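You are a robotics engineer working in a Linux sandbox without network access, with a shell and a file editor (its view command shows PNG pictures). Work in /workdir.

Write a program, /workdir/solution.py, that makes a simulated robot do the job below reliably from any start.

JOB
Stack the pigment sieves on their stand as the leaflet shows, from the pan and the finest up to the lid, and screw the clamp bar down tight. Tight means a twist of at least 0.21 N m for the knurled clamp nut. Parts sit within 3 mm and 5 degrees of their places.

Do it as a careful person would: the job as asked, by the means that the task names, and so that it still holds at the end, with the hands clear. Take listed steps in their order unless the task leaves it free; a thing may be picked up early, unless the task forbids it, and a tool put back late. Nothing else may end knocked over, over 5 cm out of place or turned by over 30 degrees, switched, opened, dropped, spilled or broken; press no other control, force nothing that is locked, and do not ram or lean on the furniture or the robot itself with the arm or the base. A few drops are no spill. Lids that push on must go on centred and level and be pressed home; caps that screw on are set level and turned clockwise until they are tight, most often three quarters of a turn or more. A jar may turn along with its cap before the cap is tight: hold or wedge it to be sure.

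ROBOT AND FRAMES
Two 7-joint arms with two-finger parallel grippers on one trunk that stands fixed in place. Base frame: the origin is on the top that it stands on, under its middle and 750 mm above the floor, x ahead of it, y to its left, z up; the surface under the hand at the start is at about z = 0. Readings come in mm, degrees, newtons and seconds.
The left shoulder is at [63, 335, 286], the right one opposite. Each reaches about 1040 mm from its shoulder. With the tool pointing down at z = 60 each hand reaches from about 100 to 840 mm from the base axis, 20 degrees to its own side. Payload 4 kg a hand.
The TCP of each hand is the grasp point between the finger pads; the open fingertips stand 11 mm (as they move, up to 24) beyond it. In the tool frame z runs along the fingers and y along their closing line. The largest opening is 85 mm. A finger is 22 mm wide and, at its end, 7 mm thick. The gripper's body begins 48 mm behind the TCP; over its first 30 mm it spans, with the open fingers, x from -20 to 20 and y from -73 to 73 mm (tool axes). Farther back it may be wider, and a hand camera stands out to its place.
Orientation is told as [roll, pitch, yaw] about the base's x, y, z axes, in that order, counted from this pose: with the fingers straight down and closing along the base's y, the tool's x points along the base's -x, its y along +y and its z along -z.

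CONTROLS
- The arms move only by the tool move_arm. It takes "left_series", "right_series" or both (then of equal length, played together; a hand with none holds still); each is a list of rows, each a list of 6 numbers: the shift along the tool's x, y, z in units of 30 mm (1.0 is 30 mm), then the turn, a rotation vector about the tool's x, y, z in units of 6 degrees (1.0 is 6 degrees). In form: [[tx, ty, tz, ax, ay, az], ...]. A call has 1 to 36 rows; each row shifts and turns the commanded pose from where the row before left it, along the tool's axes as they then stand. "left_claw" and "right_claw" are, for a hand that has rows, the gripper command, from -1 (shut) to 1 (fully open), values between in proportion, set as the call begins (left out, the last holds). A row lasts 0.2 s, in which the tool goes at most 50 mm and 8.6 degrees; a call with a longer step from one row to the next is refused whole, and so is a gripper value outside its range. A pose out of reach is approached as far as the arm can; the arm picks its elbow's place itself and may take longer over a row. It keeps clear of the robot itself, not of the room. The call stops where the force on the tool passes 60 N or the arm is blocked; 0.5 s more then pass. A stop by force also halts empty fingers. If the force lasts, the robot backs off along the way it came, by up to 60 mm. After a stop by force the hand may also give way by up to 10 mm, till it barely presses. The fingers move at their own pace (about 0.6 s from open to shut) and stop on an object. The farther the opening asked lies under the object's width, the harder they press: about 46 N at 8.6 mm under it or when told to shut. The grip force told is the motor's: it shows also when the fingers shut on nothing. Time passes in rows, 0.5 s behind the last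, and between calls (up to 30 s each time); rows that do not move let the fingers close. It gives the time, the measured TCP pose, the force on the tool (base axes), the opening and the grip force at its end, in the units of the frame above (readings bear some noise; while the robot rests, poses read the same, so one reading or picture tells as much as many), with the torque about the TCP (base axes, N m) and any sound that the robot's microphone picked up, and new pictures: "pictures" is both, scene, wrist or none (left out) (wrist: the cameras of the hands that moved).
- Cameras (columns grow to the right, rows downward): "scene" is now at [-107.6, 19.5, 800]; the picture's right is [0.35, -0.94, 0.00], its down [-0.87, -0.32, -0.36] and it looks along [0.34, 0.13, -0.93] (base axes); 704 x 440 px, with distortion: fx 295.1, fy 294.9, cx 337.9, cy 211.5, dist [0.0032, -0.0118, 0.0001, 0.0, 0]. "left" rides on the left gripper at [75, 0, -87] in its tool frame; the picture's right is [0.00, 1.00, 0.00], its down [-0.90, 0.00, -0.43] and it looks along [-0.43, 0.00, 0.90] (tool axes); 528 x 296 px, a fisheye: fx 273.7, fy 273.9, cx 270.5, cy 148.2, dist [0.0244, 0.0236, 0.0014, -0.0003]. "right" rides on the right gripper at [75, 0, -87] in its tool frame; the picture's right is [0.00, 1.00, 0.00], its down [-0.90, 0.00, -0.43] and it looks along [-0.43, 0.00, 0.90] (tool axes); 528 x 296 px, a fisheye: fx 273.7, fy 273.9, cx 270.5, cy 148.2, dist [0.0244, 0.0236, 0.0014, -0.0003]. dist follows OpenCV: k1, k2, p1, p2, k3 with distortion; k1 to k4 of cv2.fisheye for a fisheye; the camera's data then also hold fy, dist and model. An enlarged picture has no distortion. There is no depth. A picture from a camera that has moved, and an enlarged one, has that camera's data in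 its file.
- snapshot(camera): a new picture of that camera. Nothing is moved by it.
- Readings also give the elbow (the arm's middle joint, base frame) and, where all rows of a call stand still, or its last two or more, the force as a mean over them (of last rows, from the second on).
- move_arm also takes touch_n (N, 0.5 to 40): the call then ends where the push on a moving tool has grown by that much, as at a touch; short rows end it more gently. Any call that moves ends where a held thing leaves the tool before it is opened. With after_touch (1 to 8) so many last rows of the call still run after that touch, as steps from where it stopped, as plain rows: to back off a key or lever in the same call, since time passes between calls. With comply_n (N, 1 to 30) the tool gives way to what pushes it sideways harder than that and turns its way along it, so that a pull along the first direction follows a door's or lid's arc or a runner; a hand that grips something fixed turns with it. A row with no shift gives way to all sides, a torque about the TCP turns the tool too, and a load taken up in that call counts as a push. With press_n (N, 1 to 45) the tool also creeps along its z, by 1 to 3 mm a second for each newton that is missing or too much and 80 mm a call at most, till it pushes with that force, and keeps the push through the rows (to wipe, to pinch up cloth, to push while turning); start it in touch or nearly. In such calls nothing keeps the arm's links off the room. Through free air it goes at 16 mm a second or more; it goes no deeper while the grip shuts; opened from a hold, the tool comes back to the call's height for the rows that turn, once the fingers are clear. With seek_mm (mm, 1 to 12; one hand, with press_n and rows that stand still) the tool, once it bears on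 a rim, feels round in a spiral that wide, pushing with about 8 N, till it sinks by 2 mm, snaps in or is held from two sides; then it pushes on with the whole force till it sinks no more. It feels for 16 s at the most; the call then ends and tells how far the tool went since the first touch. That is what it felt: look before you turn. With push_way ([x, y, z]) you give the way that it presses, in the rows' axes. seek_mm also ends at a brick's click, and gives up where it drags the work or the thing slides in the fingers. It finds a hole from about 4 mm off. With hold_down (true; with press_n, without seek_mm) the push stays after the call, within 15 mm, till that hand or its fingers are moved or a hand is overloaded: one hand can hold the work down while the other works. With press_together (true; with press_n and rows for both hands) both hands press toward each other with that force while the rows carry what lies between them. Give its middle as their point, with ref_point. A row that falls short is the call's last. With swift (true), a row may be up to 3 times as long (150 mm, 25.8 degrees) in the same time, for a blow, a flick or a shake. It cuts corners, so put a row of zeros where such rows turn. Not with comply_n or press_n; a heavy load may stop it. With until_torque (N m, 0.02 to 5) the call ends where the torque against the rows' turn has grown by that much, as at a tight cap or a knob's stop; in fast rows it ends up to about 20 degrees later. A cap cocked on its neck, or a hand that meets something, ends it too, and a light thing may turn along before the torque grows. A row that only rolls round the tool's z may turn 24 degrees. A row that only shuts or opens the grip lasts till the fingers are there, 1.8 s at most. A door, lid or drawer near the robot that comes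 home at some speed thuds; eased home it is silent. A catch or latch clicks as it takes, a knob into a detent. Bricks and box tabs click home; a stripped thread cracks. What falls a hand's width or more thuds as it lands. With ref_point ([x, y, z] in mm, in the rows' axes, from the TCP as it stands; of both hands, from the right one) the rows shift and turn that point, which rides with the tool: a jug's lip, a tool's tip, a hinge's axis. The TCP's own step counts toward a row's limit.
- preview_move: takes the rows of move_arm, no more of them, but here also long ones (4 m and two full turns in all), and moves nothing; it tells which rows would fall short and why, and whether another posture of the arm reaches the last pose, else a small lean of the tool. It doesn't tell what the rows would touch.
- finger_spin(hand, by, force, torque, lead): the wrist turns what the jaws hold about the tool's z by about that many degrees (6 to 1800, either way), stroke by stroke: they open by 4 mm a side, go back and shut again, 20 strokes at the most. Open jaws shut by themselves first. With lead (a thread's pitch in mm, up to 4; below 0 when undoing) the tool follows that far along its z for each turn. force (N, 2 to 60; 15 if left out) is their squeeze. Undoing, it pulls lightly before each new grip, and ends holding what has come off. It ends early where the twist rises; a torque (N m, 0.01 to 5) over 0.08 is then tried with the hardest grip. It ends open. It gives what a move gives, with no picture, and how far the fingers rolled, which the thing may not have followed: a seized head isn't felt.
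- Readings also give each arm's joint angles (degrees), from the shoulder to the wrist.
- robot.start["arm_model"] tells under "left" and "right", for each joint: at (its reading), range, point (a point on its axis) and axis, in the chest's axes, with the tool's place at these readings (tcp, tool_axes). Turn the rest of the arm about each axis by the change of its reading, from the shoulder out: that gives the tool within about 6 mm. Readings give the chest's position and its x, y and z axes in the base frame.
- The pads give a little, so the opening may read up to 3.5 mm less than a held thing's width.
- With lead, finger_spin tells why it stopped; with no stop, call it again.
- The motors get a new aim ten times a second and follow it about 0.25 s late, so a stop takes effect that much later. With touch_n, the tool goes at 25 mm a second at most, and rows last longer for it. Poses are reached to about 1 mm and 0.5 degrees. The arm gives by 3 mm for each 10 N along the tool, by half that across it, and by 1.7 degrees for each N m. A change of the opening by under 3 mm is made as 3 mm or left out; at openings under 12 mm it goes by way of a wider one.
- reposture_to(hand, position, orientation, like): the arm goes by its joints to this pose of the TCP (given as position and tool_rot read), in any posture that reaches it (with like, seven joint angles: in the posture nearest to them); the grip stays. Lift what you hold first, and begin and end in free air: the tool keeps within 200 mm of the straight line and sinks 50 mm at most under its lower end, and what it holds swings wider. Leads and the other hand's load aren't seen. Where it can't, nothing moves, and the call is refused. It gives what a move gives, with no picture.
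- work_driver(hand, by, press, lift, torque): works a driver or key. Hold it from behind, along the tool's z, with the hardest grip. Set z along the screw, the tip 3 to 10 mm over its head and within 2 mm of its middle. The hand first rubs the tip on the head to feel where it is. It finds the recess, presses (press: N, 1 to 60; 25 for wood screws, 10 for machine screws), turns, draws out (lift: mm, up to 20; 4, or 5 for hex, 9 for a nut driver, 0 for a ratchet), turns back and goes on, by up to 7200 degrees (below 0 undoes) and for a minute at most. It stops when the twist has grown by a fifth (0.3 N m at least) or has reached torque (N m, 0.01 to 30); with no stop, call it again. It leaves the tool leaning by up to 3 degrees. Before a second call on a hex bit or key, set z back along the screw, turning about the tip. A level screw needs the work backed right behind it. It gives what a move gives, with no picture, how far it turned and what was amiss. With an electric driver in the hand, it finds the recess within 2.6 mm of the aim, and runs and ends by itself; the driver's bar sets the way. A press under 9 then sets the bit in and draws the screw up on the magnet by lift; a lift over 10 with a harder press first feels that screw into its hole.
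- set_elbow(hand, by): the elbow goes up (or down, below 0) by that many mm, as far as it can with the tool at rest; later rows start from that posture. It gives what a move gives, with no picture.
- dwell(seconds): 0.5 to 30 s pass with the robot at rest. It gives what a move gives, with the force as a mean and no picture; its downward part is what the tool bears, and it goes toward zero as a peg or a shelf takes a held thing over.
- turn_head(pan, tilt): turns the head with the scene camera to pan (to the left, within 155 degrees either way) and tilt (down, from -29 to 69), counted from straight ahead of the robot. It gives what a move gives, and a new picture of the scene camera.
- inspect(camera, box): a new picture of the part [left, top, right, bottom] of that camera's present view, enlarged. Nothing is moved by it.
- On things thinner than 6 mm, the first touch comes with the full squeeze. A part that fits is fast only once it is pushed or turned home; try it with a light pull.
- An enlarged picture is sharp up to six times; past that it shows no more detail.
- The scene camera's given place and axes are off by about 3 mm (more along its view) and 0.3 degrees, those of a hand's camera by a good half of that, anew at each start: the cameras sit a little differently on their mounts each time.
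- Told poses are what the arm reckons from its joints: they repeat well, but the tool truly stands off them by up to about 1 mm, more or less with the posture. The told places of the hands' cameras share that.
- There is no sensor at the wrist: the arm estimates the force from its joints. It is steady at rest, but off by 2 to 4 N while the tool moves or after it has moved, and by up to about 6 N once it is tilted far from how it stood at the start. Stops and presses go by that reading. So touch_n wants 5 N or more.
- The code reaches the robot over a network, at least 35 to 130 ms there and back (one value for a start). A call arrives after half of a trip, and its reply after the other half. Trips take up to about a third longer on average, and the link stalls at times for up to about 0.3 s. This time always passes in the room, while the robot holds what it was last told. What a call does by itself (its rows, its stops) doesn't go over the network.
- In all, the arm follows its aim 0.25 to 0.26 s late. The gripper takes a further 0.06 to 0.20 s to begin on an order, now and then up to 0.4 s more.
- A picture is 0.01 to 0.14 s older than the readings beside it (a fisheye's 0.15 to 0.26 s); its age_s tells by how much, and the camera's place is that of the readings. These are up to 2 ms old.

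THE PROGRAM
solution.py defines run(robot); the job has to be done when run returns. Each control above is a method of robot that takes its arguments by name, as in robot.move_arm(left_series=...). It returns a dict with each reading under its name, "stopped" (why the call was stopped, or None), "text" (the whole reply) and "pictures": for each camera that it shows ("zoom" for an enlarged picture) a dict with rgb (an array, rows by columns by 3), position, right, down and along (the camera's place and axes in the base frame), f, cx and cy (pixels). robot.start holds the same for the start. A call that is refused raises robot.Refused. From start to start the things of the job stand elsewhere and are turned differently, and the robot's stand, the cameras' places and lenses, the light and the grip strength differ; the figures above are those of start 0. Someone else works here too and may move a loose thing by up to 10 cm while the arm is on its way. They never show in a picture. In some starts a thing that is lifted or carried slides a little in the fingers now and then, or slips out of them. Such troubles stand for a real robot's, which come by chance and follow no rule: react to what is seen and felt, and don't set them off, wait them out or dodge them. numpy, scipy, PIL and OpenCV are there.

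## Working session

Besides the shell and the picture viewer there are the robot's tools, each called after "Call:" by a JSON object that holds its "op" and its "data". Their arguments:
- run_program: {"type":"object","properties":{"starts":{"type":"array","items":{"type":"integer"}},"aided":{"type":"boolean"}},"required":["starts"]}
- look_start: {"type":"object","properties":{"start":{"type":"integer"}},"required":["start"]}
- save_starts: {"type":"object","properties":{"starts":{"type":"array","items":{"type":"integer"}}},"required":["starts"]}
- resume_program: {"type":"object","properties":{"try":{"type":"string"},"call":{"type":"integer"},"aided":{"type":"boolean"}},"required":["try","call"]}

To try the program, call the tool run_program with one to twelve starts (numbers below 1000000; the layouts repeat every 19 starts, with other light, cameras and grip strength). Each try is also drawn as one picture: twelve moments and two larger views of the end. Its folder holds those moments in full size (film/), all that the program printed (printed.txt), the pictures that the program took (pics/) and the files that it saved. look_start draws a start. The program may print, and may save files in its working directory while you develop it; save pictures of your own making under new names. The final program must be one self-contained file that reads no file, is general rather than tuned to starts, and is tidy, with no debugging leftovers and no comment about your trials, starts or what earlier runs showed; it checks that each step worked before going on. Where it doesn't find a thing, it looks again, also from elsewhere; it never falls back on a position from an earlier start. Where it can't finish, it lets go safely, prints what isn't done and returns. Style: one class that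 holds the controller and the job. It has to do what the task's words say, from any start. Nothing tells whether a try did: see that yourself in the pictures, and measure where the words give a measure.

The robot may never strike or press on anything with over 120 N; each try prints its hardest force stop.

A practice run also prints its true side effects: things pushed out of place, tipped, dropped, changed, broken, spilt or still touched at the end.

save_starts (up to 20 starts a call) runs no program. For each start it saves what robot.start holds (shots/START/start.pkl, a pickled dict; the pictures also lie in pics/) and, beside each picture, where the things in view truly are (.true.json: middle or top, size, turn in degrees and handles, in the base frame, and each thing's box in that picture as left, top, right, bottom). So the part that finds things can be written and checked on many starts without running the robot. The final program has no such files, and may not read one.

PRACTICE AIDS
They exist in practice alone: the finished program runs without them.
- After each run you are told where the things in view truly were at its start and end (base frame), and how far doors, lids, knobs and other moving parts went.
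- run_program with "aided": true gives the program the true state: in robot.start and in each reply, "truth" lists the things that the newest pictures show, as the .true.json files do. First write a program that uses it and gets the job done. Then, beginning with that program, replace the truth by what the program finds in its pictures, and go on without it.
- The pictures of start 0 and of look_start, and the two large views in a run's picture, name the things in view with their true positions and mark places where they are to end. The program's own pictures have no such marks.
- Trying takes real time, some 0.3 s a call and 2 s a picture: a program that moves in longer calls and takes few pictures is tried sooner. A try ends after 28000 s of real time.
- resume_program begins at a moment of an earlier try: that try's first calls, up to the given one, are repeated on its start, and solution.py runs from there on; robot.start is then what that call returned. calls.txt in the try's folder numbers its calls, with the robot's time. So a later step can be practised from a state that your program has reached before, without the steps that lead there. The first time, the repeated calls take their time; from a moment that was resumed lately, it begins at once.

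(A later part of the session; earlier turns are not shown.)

Call:
{"op": "run_program", "data": {"starts": [1], "aided": true}}

```text
start 1: the program ran to its end; ended at 7 s after 9 calls; force stops 0; side effects: none; picture: runs/002_start1/film.png
truly, at the start (base frame, mm): steel pan middle [441.0, -119.0, 27.0], turned -50.0 degrees; blue test sieve middle [222.0, 236.0, 25.0], turned 108.0 degrees; green test sieve middle [205.0, -256.0, 25.0], turned 8.0 degrees; yellow test sieve middle [451.0, 45.0, 25.0], turned 102.0 degrees; orange test sieve middle [506.0, -373.0, 21.0], turned -177.0 degrees; red test sieve middle [209.0, 76.0, 25.0], turned -36.0 degrees; sieve lid middle [309.0, 309.0, 22.0], turned -1.0 degrees; clamp bar middle [206.0, -129.0, 17.0], turned -63.0 degrees; knurled clamp nut middle [373.0, -389.0, 18.0], turned -116.0 degrees; knurled clamp nut middle [361.0, -303.0, 18.0], turned -29.0 degrees; pigment sieves leaflet middle [652.0, 12.0, 133.0], turned -100.0 degrees; sieve stand middle [330.0, -50.0, 110.0], turned -90.0 degrees; pigment sieves work board middle [345.0, -50.0, 5.0], turned -90.0 degrees; wet room sliding door middle [559.0, -873.0, 311.0], slid to 1060.0 (shut 0.0, open 1060.0)
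truly, at the end (base frame, mm): steel pan middle [441.0, -119.0, 27.0], turned -50.0 degrees; blue test sieve middle [222.0, 236.0, 25.0], turned 108.0 degrees; green test sieve middle [205.0, -256.0, 25.0], turned 8.0 degrees; yellow test sieve middle [451.0, 45.0, 25.0], turned 102.0 degrees; orange test sieve middle [506.0, -373.0, 21.0], turned -177.0 degrees; red test sieve middle [209.0, 76.0, 25.0], turned -36.0 degrees; sieve lid middle [309.0, 309.0, 22.0], turned -1.0 degrees; clamp bar middle [206.0, -129.0, 17.0], turned -63.0 degrees; knurled clamp nut middle [373.0, -389.0, 18.0], turned -116.0 degrees; knurled clamp nut middle [361.0, -303.0, 18.0], turned -29.0 degrees; sieve stand middle [330.0, -50.0, 110.0], turned -90.0 degrees; pigment sieves work board middle [345.0, -50.0, 5.0], turned -90.0 degrees; pigment sieves leaflet middle [652.0, 12.0, 133.0], turned -100.0 degrees; wet room sliding door middle [559.0, -873.0, 311.0], slid to 1060.0 (shut 0.0, open 1060.0)
truly, parts that move: wet room sliding door slides from 0 (shut) to 1060 (open) mm: 1060 at the start, 1060 to 1060 on the way, 1060 at the end
time: 3.5
left_position: [399.8, 330.2, 373.8]
left_tool_rot: [0.0, -0.1, -0.1]
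left_wrist_force: [0.8, -1.7, 0.3]
left_ft_torque: [0.41, 0.29, 0.02]
left_finger_gap: 85.1
left_gripper_force: 0.0
left_joint angles: [-39.9, 6.3, -44.4, 89.5, 4.4, 85.9, 175.4]
left_elbow: [86.9, 362.1, 705.0]
right_position: [431.4, -455.3, 273.6]
right_tool_rot: [0.1, 0.0, 0.0]
right_wrist_force: [-0.1, -0.1, 0.1]
right_ft_torque: [0.0, -0.01, 0.07]
right_finger_gap: 85.1
right_gripper_force: 0.2
right_joint angles: [25.2, 18.9, 59.1, 98.8, -17.1, 72.0, -142.1]
right_elbow: [191.9, -276.8, 682.0]
left joints allow a turn about the tool's z of: [0.0, -350.0]
chest position: [-0.1, -0.1, 285.7]
chest axes: [[1.0, 0.0, 0.0], [0.0, 1.0, 0.0], [0.0, 0.0, 1.0]]
head pan, tilt: [-4.4, 60.7]
3.27 times; it has an f, cx and cy of its own {'position': array([-94.4,  -5.1, 808.5]), 'right': array([-0.0771, -0.997 ,  0.    ]), 'down': array([-0.8698,  0.0673, -0.4889]), 'along': array([ 0.4874, -0.0377, -0.8724]), 'f': 1052.2, 'cx': 435.0, 'cy': 576.9, 'age_s': 0.02}
time: 6.8
left_position: [401.1, 51.2, 330.3]
left_tool_rot: [-0.1, -24.8, 0.0]
left_wrist_force: [0.6, -0.8, 0.5]
left_ft_torque: [0.2, 0.31, 0.2]
left_finger_gap: 85.1
left_gripper_force: 0.0
left_joint angles: [13.9, 10.6, -45.7, 99.2, 32.2, 63.1, 109.5]
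left_elbow: [132.9, 320.0, 700.0]
right_position: [431.5, -455.2, 273.7]
right_tool_rot: [0.1, 0.0, 0.0]
right_wrist_force: [-0.2, -0.1, 0.0]
right_ft_torque: [0.02, -0.05, 0.05]
right_finger_gap: 85.1
right_gripper_force: 0.1
right_joint angles: [25.2, 18.9, 59.1, 98.8, -17.0, 72.0, -142.1]
right_elbow: [191.9, -276.8, 682.0]
left joints allow a turn about the tool's z of: [100.0, -290.0]
chest position: [-0.1, -0.1, 285.7]
chest axes: [[1.0, 0.0, 0.0], [0.0, 1.0, 0.0], [0.0, 0.0, 1.0]]
head pan, tilt: [-4.4, 60.7]
1.29 times; it has an f, cx and cy of its own {'position': array([296. ,  51. , 378.1]), 'right': array([ 1.2e-03,  1.0e+00, -8.0e-04]), 'down': array([ 0.6395, -0.    ,  0.7687]), 'along': array([ 0.7687, -0.0014, -0.6395]), 'f': 353.6, 'cx': 277.0, 'cy': 264.2, 'age_s': 0.23}
```

```bash
cd /workdir; ls -R runs | head -60; cat runs/002_start1/calls.txt; python3 -c "
import cv2,glob
for f in sorted(glob.glob('runs/002_start1/pics/*.png')): print(f,cv2.imread(f).shape)"
```

```text
runs:
002_start1

runs/002_start1:
calls.txt
film
film.png
pics
printed.txt
solution.py

runs/002_start1/film:
00_0s.png
01_0s.png
02_3s.png
03_3s.png
04_3s.png
05_3s.png
06_7s.png
07_7s.png
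08_7s.png
09_7s.png
10_7s.png
11_7s.png

runs/002_start1/pics:
000_left.json
000_left.png
000_right.json
000_right.png
000_scene.json
000_scene.png
001_left.json
001_left.png
001_scene.json
001_scene.png
002_zoom.json
002_zoom.png
003_zoom.json
003_zoom.png
004_zoom.json
004_zoom.png
005_zoom.json
005_zoom.png
006_zoom.json
006_zoom.png
007_zoom.json
007_zoom.png
008_left.json
008_left.png
008_scene.json
008_scene.png
009_zoom.json
009_zoom.png
1 3.5 s move_arm
2 3.5 s inspect
3 3.6 s inspect
4 3.7 s inspect
5 3.8 s inspect
6 3.8 s inspect
7 3.9 s inspect
8 6.8 s move_arm
9 6.9 s inspect
runs/002_start1/pics/000_left.png (296, 528, 3)
runs/002_start1/pics/000_right.png (296, 528, 3)
runs/002_start1/pics/000_scene.png (440, 704, 3)
runs/002_start1/pics/001_left.png (296, 528, 3)
runs/002_start1/pics/001_scene.png (440, 704, 3)
runs/002_start1/pics/002_zoom.png (442, 704, 3)
runs/002_start1/pics/003_zoom.png (442, 704, 3)
runs/002_start1/pics/004_zoom.png (442, 704, 3)
runs/002_start1/pics/005_zoom.png (442, 704, 3)
runs/002_start1/pics/006_zoom.png (442, 704, 3)
runs/002_start1/pics/007_zoom.png (442, 704, 3)
runs/002_start1/pics/008_left.png (296, 528, 3)
runs/002_start1/pics/008_scene.png (440, 704, 3)
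runs/002_start1/pics/009_zoom.png (528, 528, 3)
```

```bash
cd /workdir; python3 -c "
import cv2,glob,numpy as np
g=[cv2.imread(f'runs/002_start1/pics/00{i}_zoom.png') for i in (3,4,5,6,2,7)]
cv2.imwrite('v/a.png',np.vstack([np.hstack(g[j:j+2]) for j in (0,2,4)]))"
```

```text
(no output)
```

View /workdir/v/a.png

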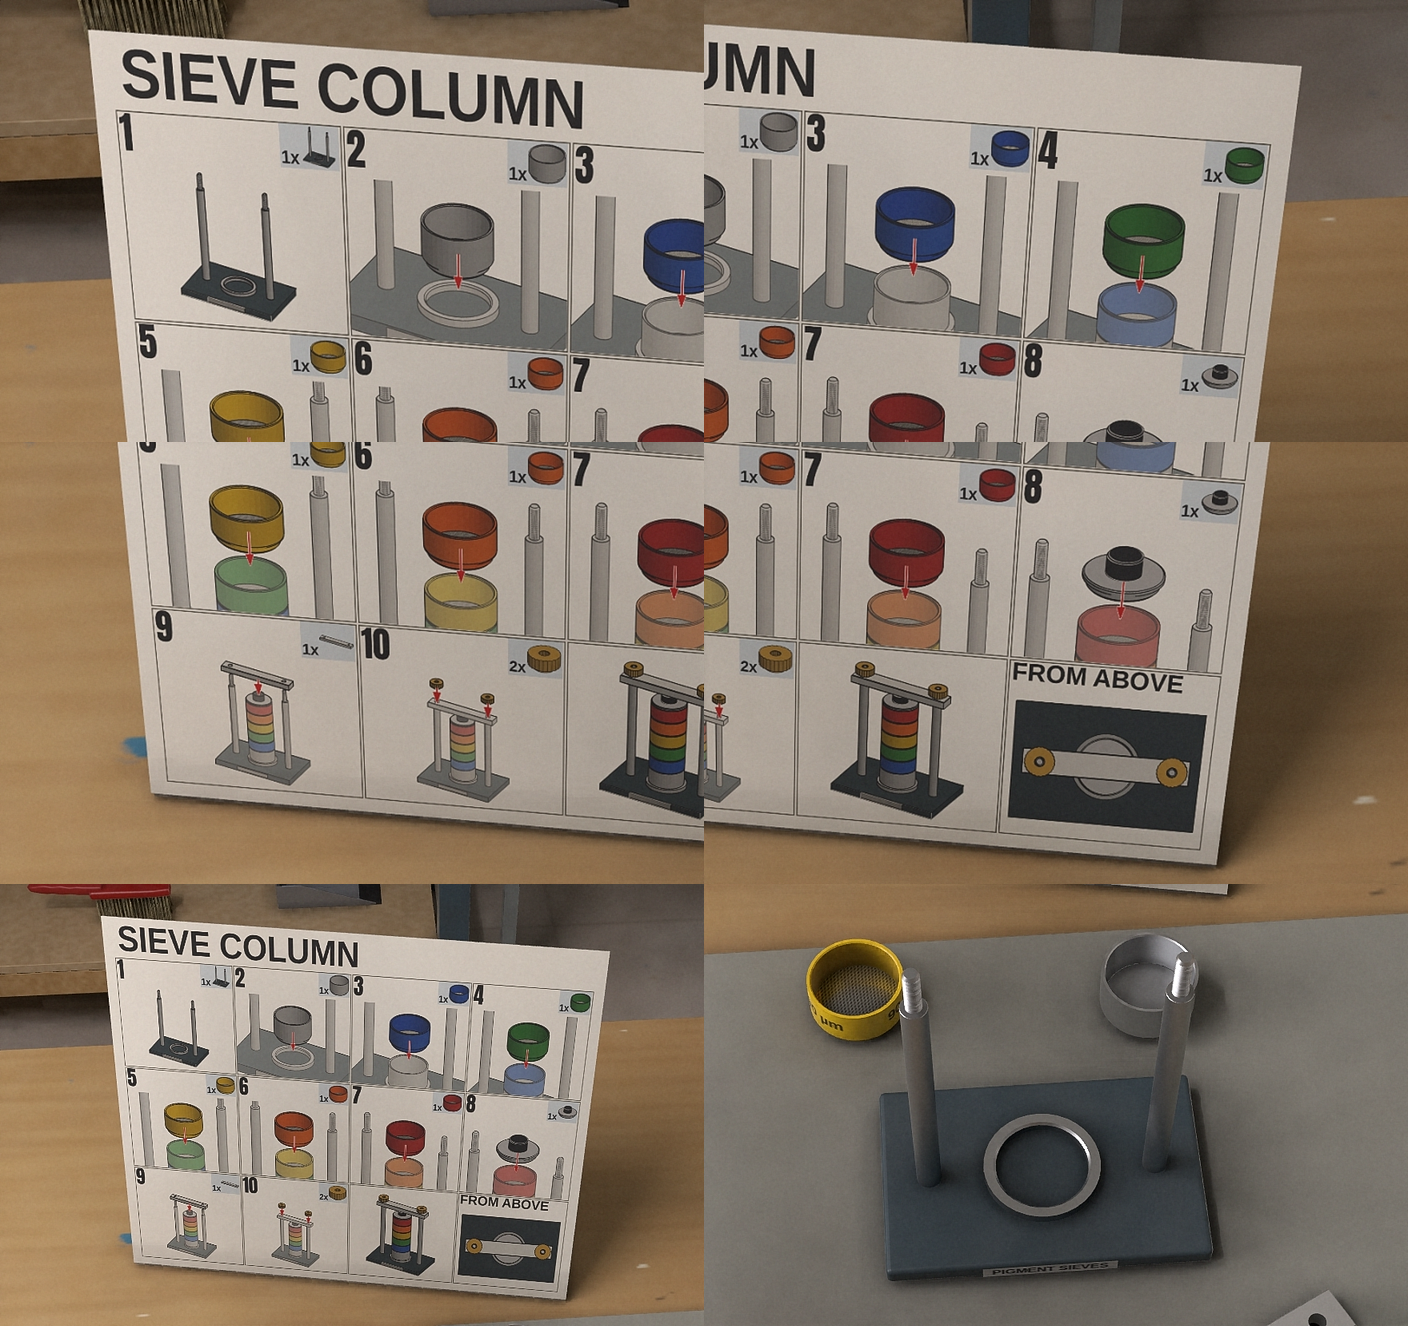

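View /workdir/runs/002_start1/film.png

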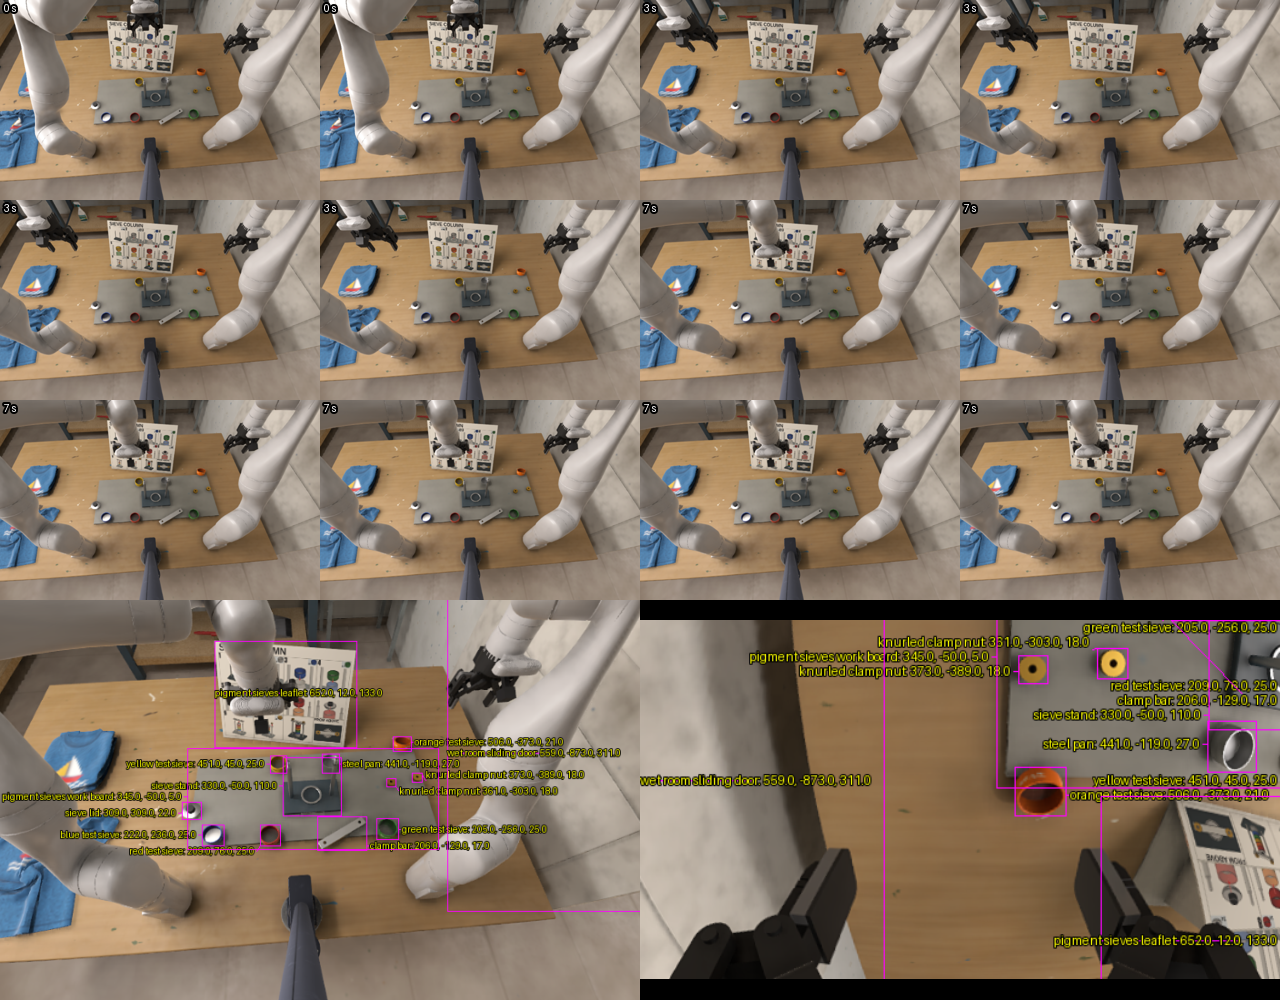

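```bash
cd /workdir; mkdir -p dev; cat > dev/xlib.py <<'EOF'
import numpy as np, cv2, pickle, os, json
from scipy.spatial.transform import Rotation as Rot
R0=np.diag([-1.,1,-1])
def toR(rpy): return Rot.from_euler('xyz',rpy,degrees=True).as_matrix()@R0
CAMP=np.array([75,0,-87.]); CAMR=np.array([[0,1,0],[-0.9026,0,-0.4305],[-0.4305,0,0.9026]])
def project(pic,P):
    P=np.atleast_2d(P)-np.array(pic['position'])
    x=P@np.array(pic['right']);y=P@np.array(pic['down']);z=P@np.array(pic['along'])
    m=pic.get('model');d=pic.get('dist')
    if m=='fisheye':
        r=np.hypot(x,y)+1e-9;t=np.arctan2(r,z);td=t*(1+d[0]*t**2+d[1]*t**4+d[2]*t**6+d[3]*t**8);a=x/r*td;b=y/r*td
    else:
        a=x/z;b=y/z
        if m=='radial':
            r2=a*a+b*b;k=1+d[0]*r2+d[1]*r2*r2+d[4]*r2**3
            a,b=a*k+2*d[2]*a*b+d[3]*(r2+2*a*a),b*k+d[2]*(r2+2*b*b)+2*d[3]*a*b
    return np.stack([pic['cx']+pic['f']*a,pic['cy']+pic.get('fy',pic['f'])*b],1)
class X:
    def __init__(s,robot):
        s.r=robot;s.st=robot.start;s.pics=dict(robot.start['pictures']);s.truth={}
        s.note(robot.start)
    def note(s,r):
        if 'left_position' in r: s.st=r
        s.pics.update(r.get('pictures') or {})
        t=r.get('truth')
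        if t:
            s.traw=t
        return r
    def pose(s,h): return np.array(s.st[h+'_position']),toR(s.st[h+'_tool_rot'])
    def goto(s,hand,p,R=None,step=40,rstep=8,show=True,**kw):
        p0,Rc=s.pose(hand);p=np.array(p,float)
        if R is None:R=Rc
        rv=Rot.from_matrix(Rc.T@R).as_rotvec(degrees=True)
        n=int(max(1,np.ceil(np.linalg.norm(p-p0)/step),np.ceil(np.linalg.norm(rv)/rstep)))
        rows=[];d=(np.array(p)-p0)/n
        for i in range(n):
            rows.append([float(v) for v in list(Rc.T@d/30)+list(rv/n/6)]);Rc=Rc@Rot.from_rotvec(rv/n,degrees=True).as_matrix()
        if 'claw' in kw: kw[hand+'_claw']=kw.pop('claw')
        for k in range(0,n,36):
            r=s.note(s.r.move_arm(**{hand+'_series':rows[k:k+36]},**kw))
            if r['stopped']:break
        if show: s.show(hand)
        return r
    def show(s,h):
        r=s.st;print(r['time'],h,r[h+'_position'],r[h+'_tool_rot'],'F',r[h+'_wrist_force'],'T',r[h+'_ft_torque'],'gap',r[h+'_finger_gap'],r[h+'_gripper_force'],'J',r[h+'_joint angles'],'stop',r['stopped'])
    def campic(s,h):
        p,R=s.pose(h);c=dict(s.r.start['pictures'][h]);c['position']=p+R@CAMP
        c['right'],c['down'],c['along']=[R@v for v in CAMR];return c
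    def zoom(s,cam,P,rad):
        c=s.campic(cam) if cam!='scene' else s.pics['scene']
        uv=project(c,P)[0];h=rad/np.linalg.norm(np.array(P)-c['position'])*c['f']
        H,W=c['rgb'].shape[:2]
        box=[int(max(0,uv[0]-h)),int(max(0,uv[1]-h)),int(min(W,uv[0]+h)),int(min(H,uv[1]+h))]
        z=s.r.inspect(camera=cam,box=box);print('zoom',box,z['text'],z['pictures']['zoom']['rgb'].shape);return z['pictures']['zoom']
    def lookpose(s,P,dist,az,el):
        """camera at azimuth az, elevation el from P, looking at it"""
        R=toR([0,-(90-el-25.5),az+180])
        a=R@CAMR[2];c=np.array(P)-a*dist
        return c-R@CAMP,R
EOF
cat > solution.py <<'EOF'
import sys,os;sys.path.insert(0,'/workdir/dev')
from xlib import *
def run(robot):
    print(os.getcwd(), os.listdir('.'))
    x=X(robot);print(robot.start['truth'])
    S=np.array([330,-50,11.])
    # stand from above
    x.goto('left',[400,100,374],toR([0,0,0]))
    x.goto('left',[330,0,300],toR([0,20,0]),pictures='wrist')
    x.zoom('left',S+[0,0,20],110)
    x.zoom('left',S+[0,0,20],45)
    x.zoom('left',S+[0,62,190],25)
    # yellow sieve
    P=[451,45,30]
    p,R=x.lookpose(P,200,120,80);x.goto('left',[p[0],p[1],300],R);x.goto('left',p,R,pictures='wrist');x.zoom('left',P,40)
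    x.goto('left',[330,200,300],toR([0,0,-30]))
    P=[309,309,22]
    p,R=x.lookpose(P,200,150,80);x.goto('left',p,R,pictures='wrist');x.zoom('left',P,40)
    p,R=x.lookpose(P,200,120,40);x.goto('left',p,R,pictures='wrist');x.zoom('left',P,40)
    P=[222,236,25]
    x.goto('left',p+[0,0,100],R)
    p,R=x.lookpose(P,200,60,35);x.goto('left',p+[0,0,100],R);x.goto('left',p,R,pictures='wrist');x.zoom('left',P,40)
    x.zoom('left',S+[0,0,100],130)
    x.goto('left',p+[0,0,200],R)
    P=[361,-303,18]
    p,R=x.lookpose(P,180,-120,80);x.goto('right',p,R,pictures='wrist');x.zoom('right',P,25)
    p,R=x.lookpose(P,180,-100,45);x.goto('right',p,R,pictures='wrist');x.zoom('right',P,25)
    x.goto('right',p+[0,0,150],R)
    P=[206,-129,20]
    p,R=x.lookpose(P,240,-100,65);x.goto('right',p,R,pictures='wrist');x.zoom('right',P,90)
EOF
```

```text
(no output)
```

Call:
{"op": "run_program", "data": {"starts": [1], "aided": true}}

```text
start 1: the program ran to its end; ended at 27 s after 26 calls; force stops 0; side effects: none; picture: runs/003_start1/film.png
truly, at the start (base frame, mm): steel pan middle [441.0, -119.0, 27.0], turned -50.0 degrees; blue test sieve middle [222.0, 236.0, 25.0], turned 108.0 degrees; green test sieve middle [205.0, -256.0, 25.0], turned 8.0 degrees; yellow test sieve middle [451.0, 45.0, 25.0], turned 102.0 degrees; orange test sieve middle [506.0, -373.0, 21.0], turned -177.0 degrees; red test sieve middle [209.0, 76.0, 25.0], turned -36.0 degrees; sieve lid middle [309.0, 309.0, 22.0], turned -1.0 degrees; clamp bar middle [206.0, -129.0, 17.0], turned -63.0 degrees; knurled clamp nut middle [373.0, -389.0, 18.0], turned -116.0 degrees; knurled clamp nut middle [361.0, -303.0, 18.0], turned -29.0 degrees; pigment sieves leaflet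 middle [652.0, 12.0, 133.0], turned -100.0 degrees; sieve stand middle [330.0, -50.0, 110.0], turned -90.0 degrees; pigment sieves work board middle [345.0, -50.0, 5.0], turned -90.0 degrees; wet room sliding door middle [559.0, -873.0, 311.0], slid to 1060.0 (shut 0.0, open 1060.0)
truly, at the end (base frame, mm): steel pan middle [441.0, -119.0, 27.0], turned -50.0 degrees; blue test sieve middle [222.0, 236.0, 25.0], turned 108.0 degrees; green test sieve middle [205.0, -256.0, 25.0], turned 8.0 degrees; yellow test sieve middle [451.0, 45.0, 25.0], turned 102.0 degrees; orange test sieve middle [506.0, -373.0, 21.0], turned -177.0 degrees; red test sieve middle [209.0, 76.0, 25.0], turned -36.0 degrees; sieve lid middle [309.0, 309.0, 22.0], turned -1.0 degrees; clamp bar middle [206.0, -129.0, 17.0], turned -63.0 degrees; knurled clamp nut middle [373.0, -389.0, 18.0], turned -116.0 degrees; knurled clamp nut middle [361.0, -303.0, 18.0], turned -29.0 degrees; sieve stand middle [330.0, -50.0, 110.0], turned -90.0 degrees; pigment sieves work board middle [345.0, -50.0, 5.0], turned -90.0 degrees
truly, parts that move: wet room sliding door slides from 0 (shut) to 1060 (open) mm: 1060 at the start, 1060 to 1060 on the way, 1060 at the end
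, 93, 326, 202] 4.72 times; it has an f, cx and cy of its own (528, 528, 3)
9.2 left [329.5, 200.0, 299.1] [0.3, -0.1, -30.0] F [0.7, -1.1, 0.2] T [0.36, 0.26, 0.02] gap 85.1 0.0 J [-46.4, 24.9, -97.9, 106.6, 25.6, 78.3, 152.1] stop None
11.2 left [320.4, 302.0, 115.1] [-0.3, 15.6, -30.4] F [-0.5, -0.3, 1.7] T [0.14, -0.07, -0.04] gap 85.1 0.0 J [-34.4, 44.5, -70.1, 121.5, 43.6, 67.6, 148.4] stop None
zoom [216, 94, 326, 204] 4.68 times; it has an f, cx and cy of its own (528, 528, 3)
13.2 left [291.5, 344.9, 105.5] [-1.6, -19.0, -55.1] F [-0.1, -0.7, 0.2] T [0.19, 0.07, 0.07] gap 85.1 0.1 J [-82.6, 60.0, -97.0, 144.8, 66.4, 50.6, 175.7] stop None
zoom [210, 92, 320, 203] 4.63 times; it has an f, cx and cy of its own (528, 528, 3)
14.7 left [283.5, 350.8, 202.0] [0.1, -24.5, -59.8] F [-0.5, -0.4, -1.6] T [0.02, -0.07, 0.07] gap 85.1 0.1 J [-82.9, 75.9, -132.2, 136.2, 50.7, 81.6, 175.1] stop None
16.6 left [255.1, 295.1, 201.6] [-0.3, -28.5, -108.5] F [1.3, 1.2, -0.5] T [-0.2, 0.3, 0.12] gap 85.1 0.0 J [-36.0, 100.5, -160.0, 129.7, 40.4, 117.5, 175.1] stop None
17.4 left [253.9, 294.2, 197.4] [-0.4, -28.5, -109.0] F [0.5, 0.0, -0.9] T [-0.02, 0.19, 0.0] gap 85.1 0.1 J [-35.8, 101.1, -159.8, 130.1, 40.6, 117.5, 175.3] stop None
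zoom [220, 36, 300, 116] 6.06 times; it has an f, cx and cy of its own (528, 528, 3)
zoom [309, 157, 462, 296] 2.50 times; it has an f, cx and cy of its own (528, 528, 3)
18.5 left [250.3, 288.6, 243.8] [0.0, -28.9, -113.9] F [-0.2, -0.4, -1.9] T [-0.22, 0.08, 0.03] gap 85.1 0.0 J [-32.4, 94.9, -162.4, 124.5, 36.6, 117.4, 175.6] stop None
20.8 right [369.2, -287.2, 91.4] [0.0, 15.4, 60.1] F [0.0, -0.4, 1.6] T [0.04, -0.16, 0.03] gap 85.1 0.1 J [44.8, 32.0, 37.4, 120.2, -10.2, 44.1, -122.1] stop None
zoom [231, 109, 307, 186] 6.78 times; it has an f, cx and cy of its own (528, 528, 3)
22.8 right [356.7, -329.9, 89.4] [-0.1, -19.6, 79.9] F [0.9, -0.1, 0.2] T [-0.04, 0.03, 0.06] gap 85.1 0.2 J [-29.6, 24.9, -11.8, 132.4, -30.3, 29.6, -54.1] stop None
zoom [233, 108, 309, 184] 6.86 times; it has an f, cx and cy of its own (528, 528, 3)
24.2 right [356.3, -330.0, 237.7] [0.0, -19.3, 80.1] F [2.3, -0.6, 0.0] T [0.19, 0.28, 0.14] gap 85.1 0.1 J [-26.4, 5.0, -6.9, 118.9, -21.1, 61.1, -69.2] stop None
26.6 right [201.8, -155.1, 150.2] [0.1, 0.6, 79.8] F [1.1, 0.4, 1.0] T [-0.01, 0.12, 0.07] gap 85.1 0.0 J [12.2, 7.2, -41.9, 135.9, 7.8, 39.5, -160.1] stop None
zoom [168, 44, 373, 250] 2.34 times; it has an f, cx and cy of its own (528, 528, 3)
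```

```bash
cd /workdir; head -c 600 runs/003_start1/printed.txt; echo; grep -v "^\[" runs/003_start1/printed.txt | head -12 | cut -c1-250; cat > dev/sheet.py <<'EOF'
import cv2,glob,sys,numpy as np,os
def sheet(fs,out,cols=3,w=528):
    ims=[]
    for f in fs:
        im=cv2.imread(f) if isinstance(f,str) else f
        im=cv2.resize(im,(w,int(im.shape[0]*w/im.shape[1])),interpolation=cv2.INTER_AREA)
        if isinstance(f,str): cv2.putText(im,os.path.basename(f)[:-4],(4,16),0,.55,(255,0,255),2)
        ims.append(im)
    rows=[]
    for k in range(0,len(ims),cols):
        g=ims[k:k+cols];h=max(i.shape[0] for i in g)
        g=[np.pad(i,((0,h-i.shape[0]),(0,0),(0,0))) for i in g]+[np.zeros((h,w,3),np.uint8)]*(cols-len(g))
        rows.append(np.hstack(g))
    cv2.imwrite(out,np.vstack(rows))
if __name__=='__main__':
    cols=int(sys.argv[1]);w=int(sys.argv[2]);sheet(sys.argv[3:],'/workdir/v/a.png',cols,w)
EOF
python3 dev/sheet.py 3 528 runs/003_start1/pics/*zoom.png
```

```text
/workdir/runs/003_start1 ['.link', 'solution.py', 'printed.txt', 'pics']
[{'name': 'steel pan', 'centre': [441.0, -119.0, 27.0], 'size': [54.0, 54.0, 32.0], 'yaw': -50.0, 'tilt': 0, 'foot_top_z': [11.0, 43.0]}, {'name': 'blue test sieve', 'centre': [222.0, 236.0, 25.0], 'size': [54.0, 54.0, 28.0], 'yaw': 108.0, 'tilt': 0, 'foot_top_z': [11.0, 39.0]}, {'name': 'green test sieve', 'centre': [205.0, -256.0, 25.0], 'size': [54.0, 54.0, 28.0], 'yaw': 8.0, 'tilt': 0, 'foot_top_z': [11.0, 39.0]}, {'name': 'yellow test sieve', 'centre': [451.0, 45.0, 25.0], 'size': [54.0, 54.0, 28.0], 'yaw': 102.0, 't
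/workdir/runs/003_start1 ['.link', 'solution.py', 'printed.txt', 'pics']
1.4 left [399.5, 100.7, 374.1] [-0.2, -0.1, -0.1] F [0.3, -0.3, 1.6] T [0.15, 0.05, 0.07] gap 85.1 0.0 J [43.1, 12.8, 12.3, 79.6, -2.8, 87.6, 149.1] stop None
2.7 left [330.5, -1.3, 299.9] [0.4, 20.0, 0.0] F [-0.7, 0.8, 0.6] T [0.07, 0.03, 0.13] gap 85.1 0.0 J [47.1, 27.7, 9.5, 74.9, -16.3, 94.0, 143.3] stop None
zoom [155, 72, 313, 230] 3.08 times; it has an f, cx and cy of its own (528, 528, 3)
zoom [201, 118, 266, 183] 7.20 times; it has an f, cx and cy of its own (528, 528, 3)
zoom [254, 142, 319, 207] 7.20 times; it has an f, cx and cy of its own (528, 528, 3)
5.4 left [458.9, 34.2, 299.6] [-0.2, 15.4, -59.9] F [-1.9, 0.4, 0.4] T [0.08, -0.31, -0.09] gap 85.1 0.1 J [16.8, 50.2, -64.4, 53.9, 42.8, 111.5, 175.6] stop None
7.0 left [457.6, 31.8, 122.8] [-0.1, 15.6, -59.9] F [-0.4, 0.9, 1.4] T [-0.04, 0.07, 0.02] gap 85.1 0.1 J [13.6, 60.5, -60.7, 72.7, 48.1, 90.1, 167.3] stop None
zoom [217, 93, 326, 202] 4.72 times; it has an f, cx and cy of its own (528, 528, 3)
9.2 left [329.5, 200.0, 299.1] [0.3, -0.1, -30.0] F [0.7, -1.1, 0.2] T [0.36, 0.26, 0.02] gap 85.1 0.0 J [-46.4, 24.9, -97.9, 106.6, 25.6, 78.3, 152.1] stop None
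11.2 left [320.4, 302.0, 115.1] [-0.3, 15.6, -30.4] F [-0.5, -0.3, 1.7] T [0.14, -0.07, -0.04] gap 85.1 0.0 J [-34.4, 44.5, -70.1, 121.5, 43.6, 67.6, 148.4] stop None
zoom [216, 94, 326, 204] 4.68 times; it has an f, cx and cy of its own (528, 528, 3)
```

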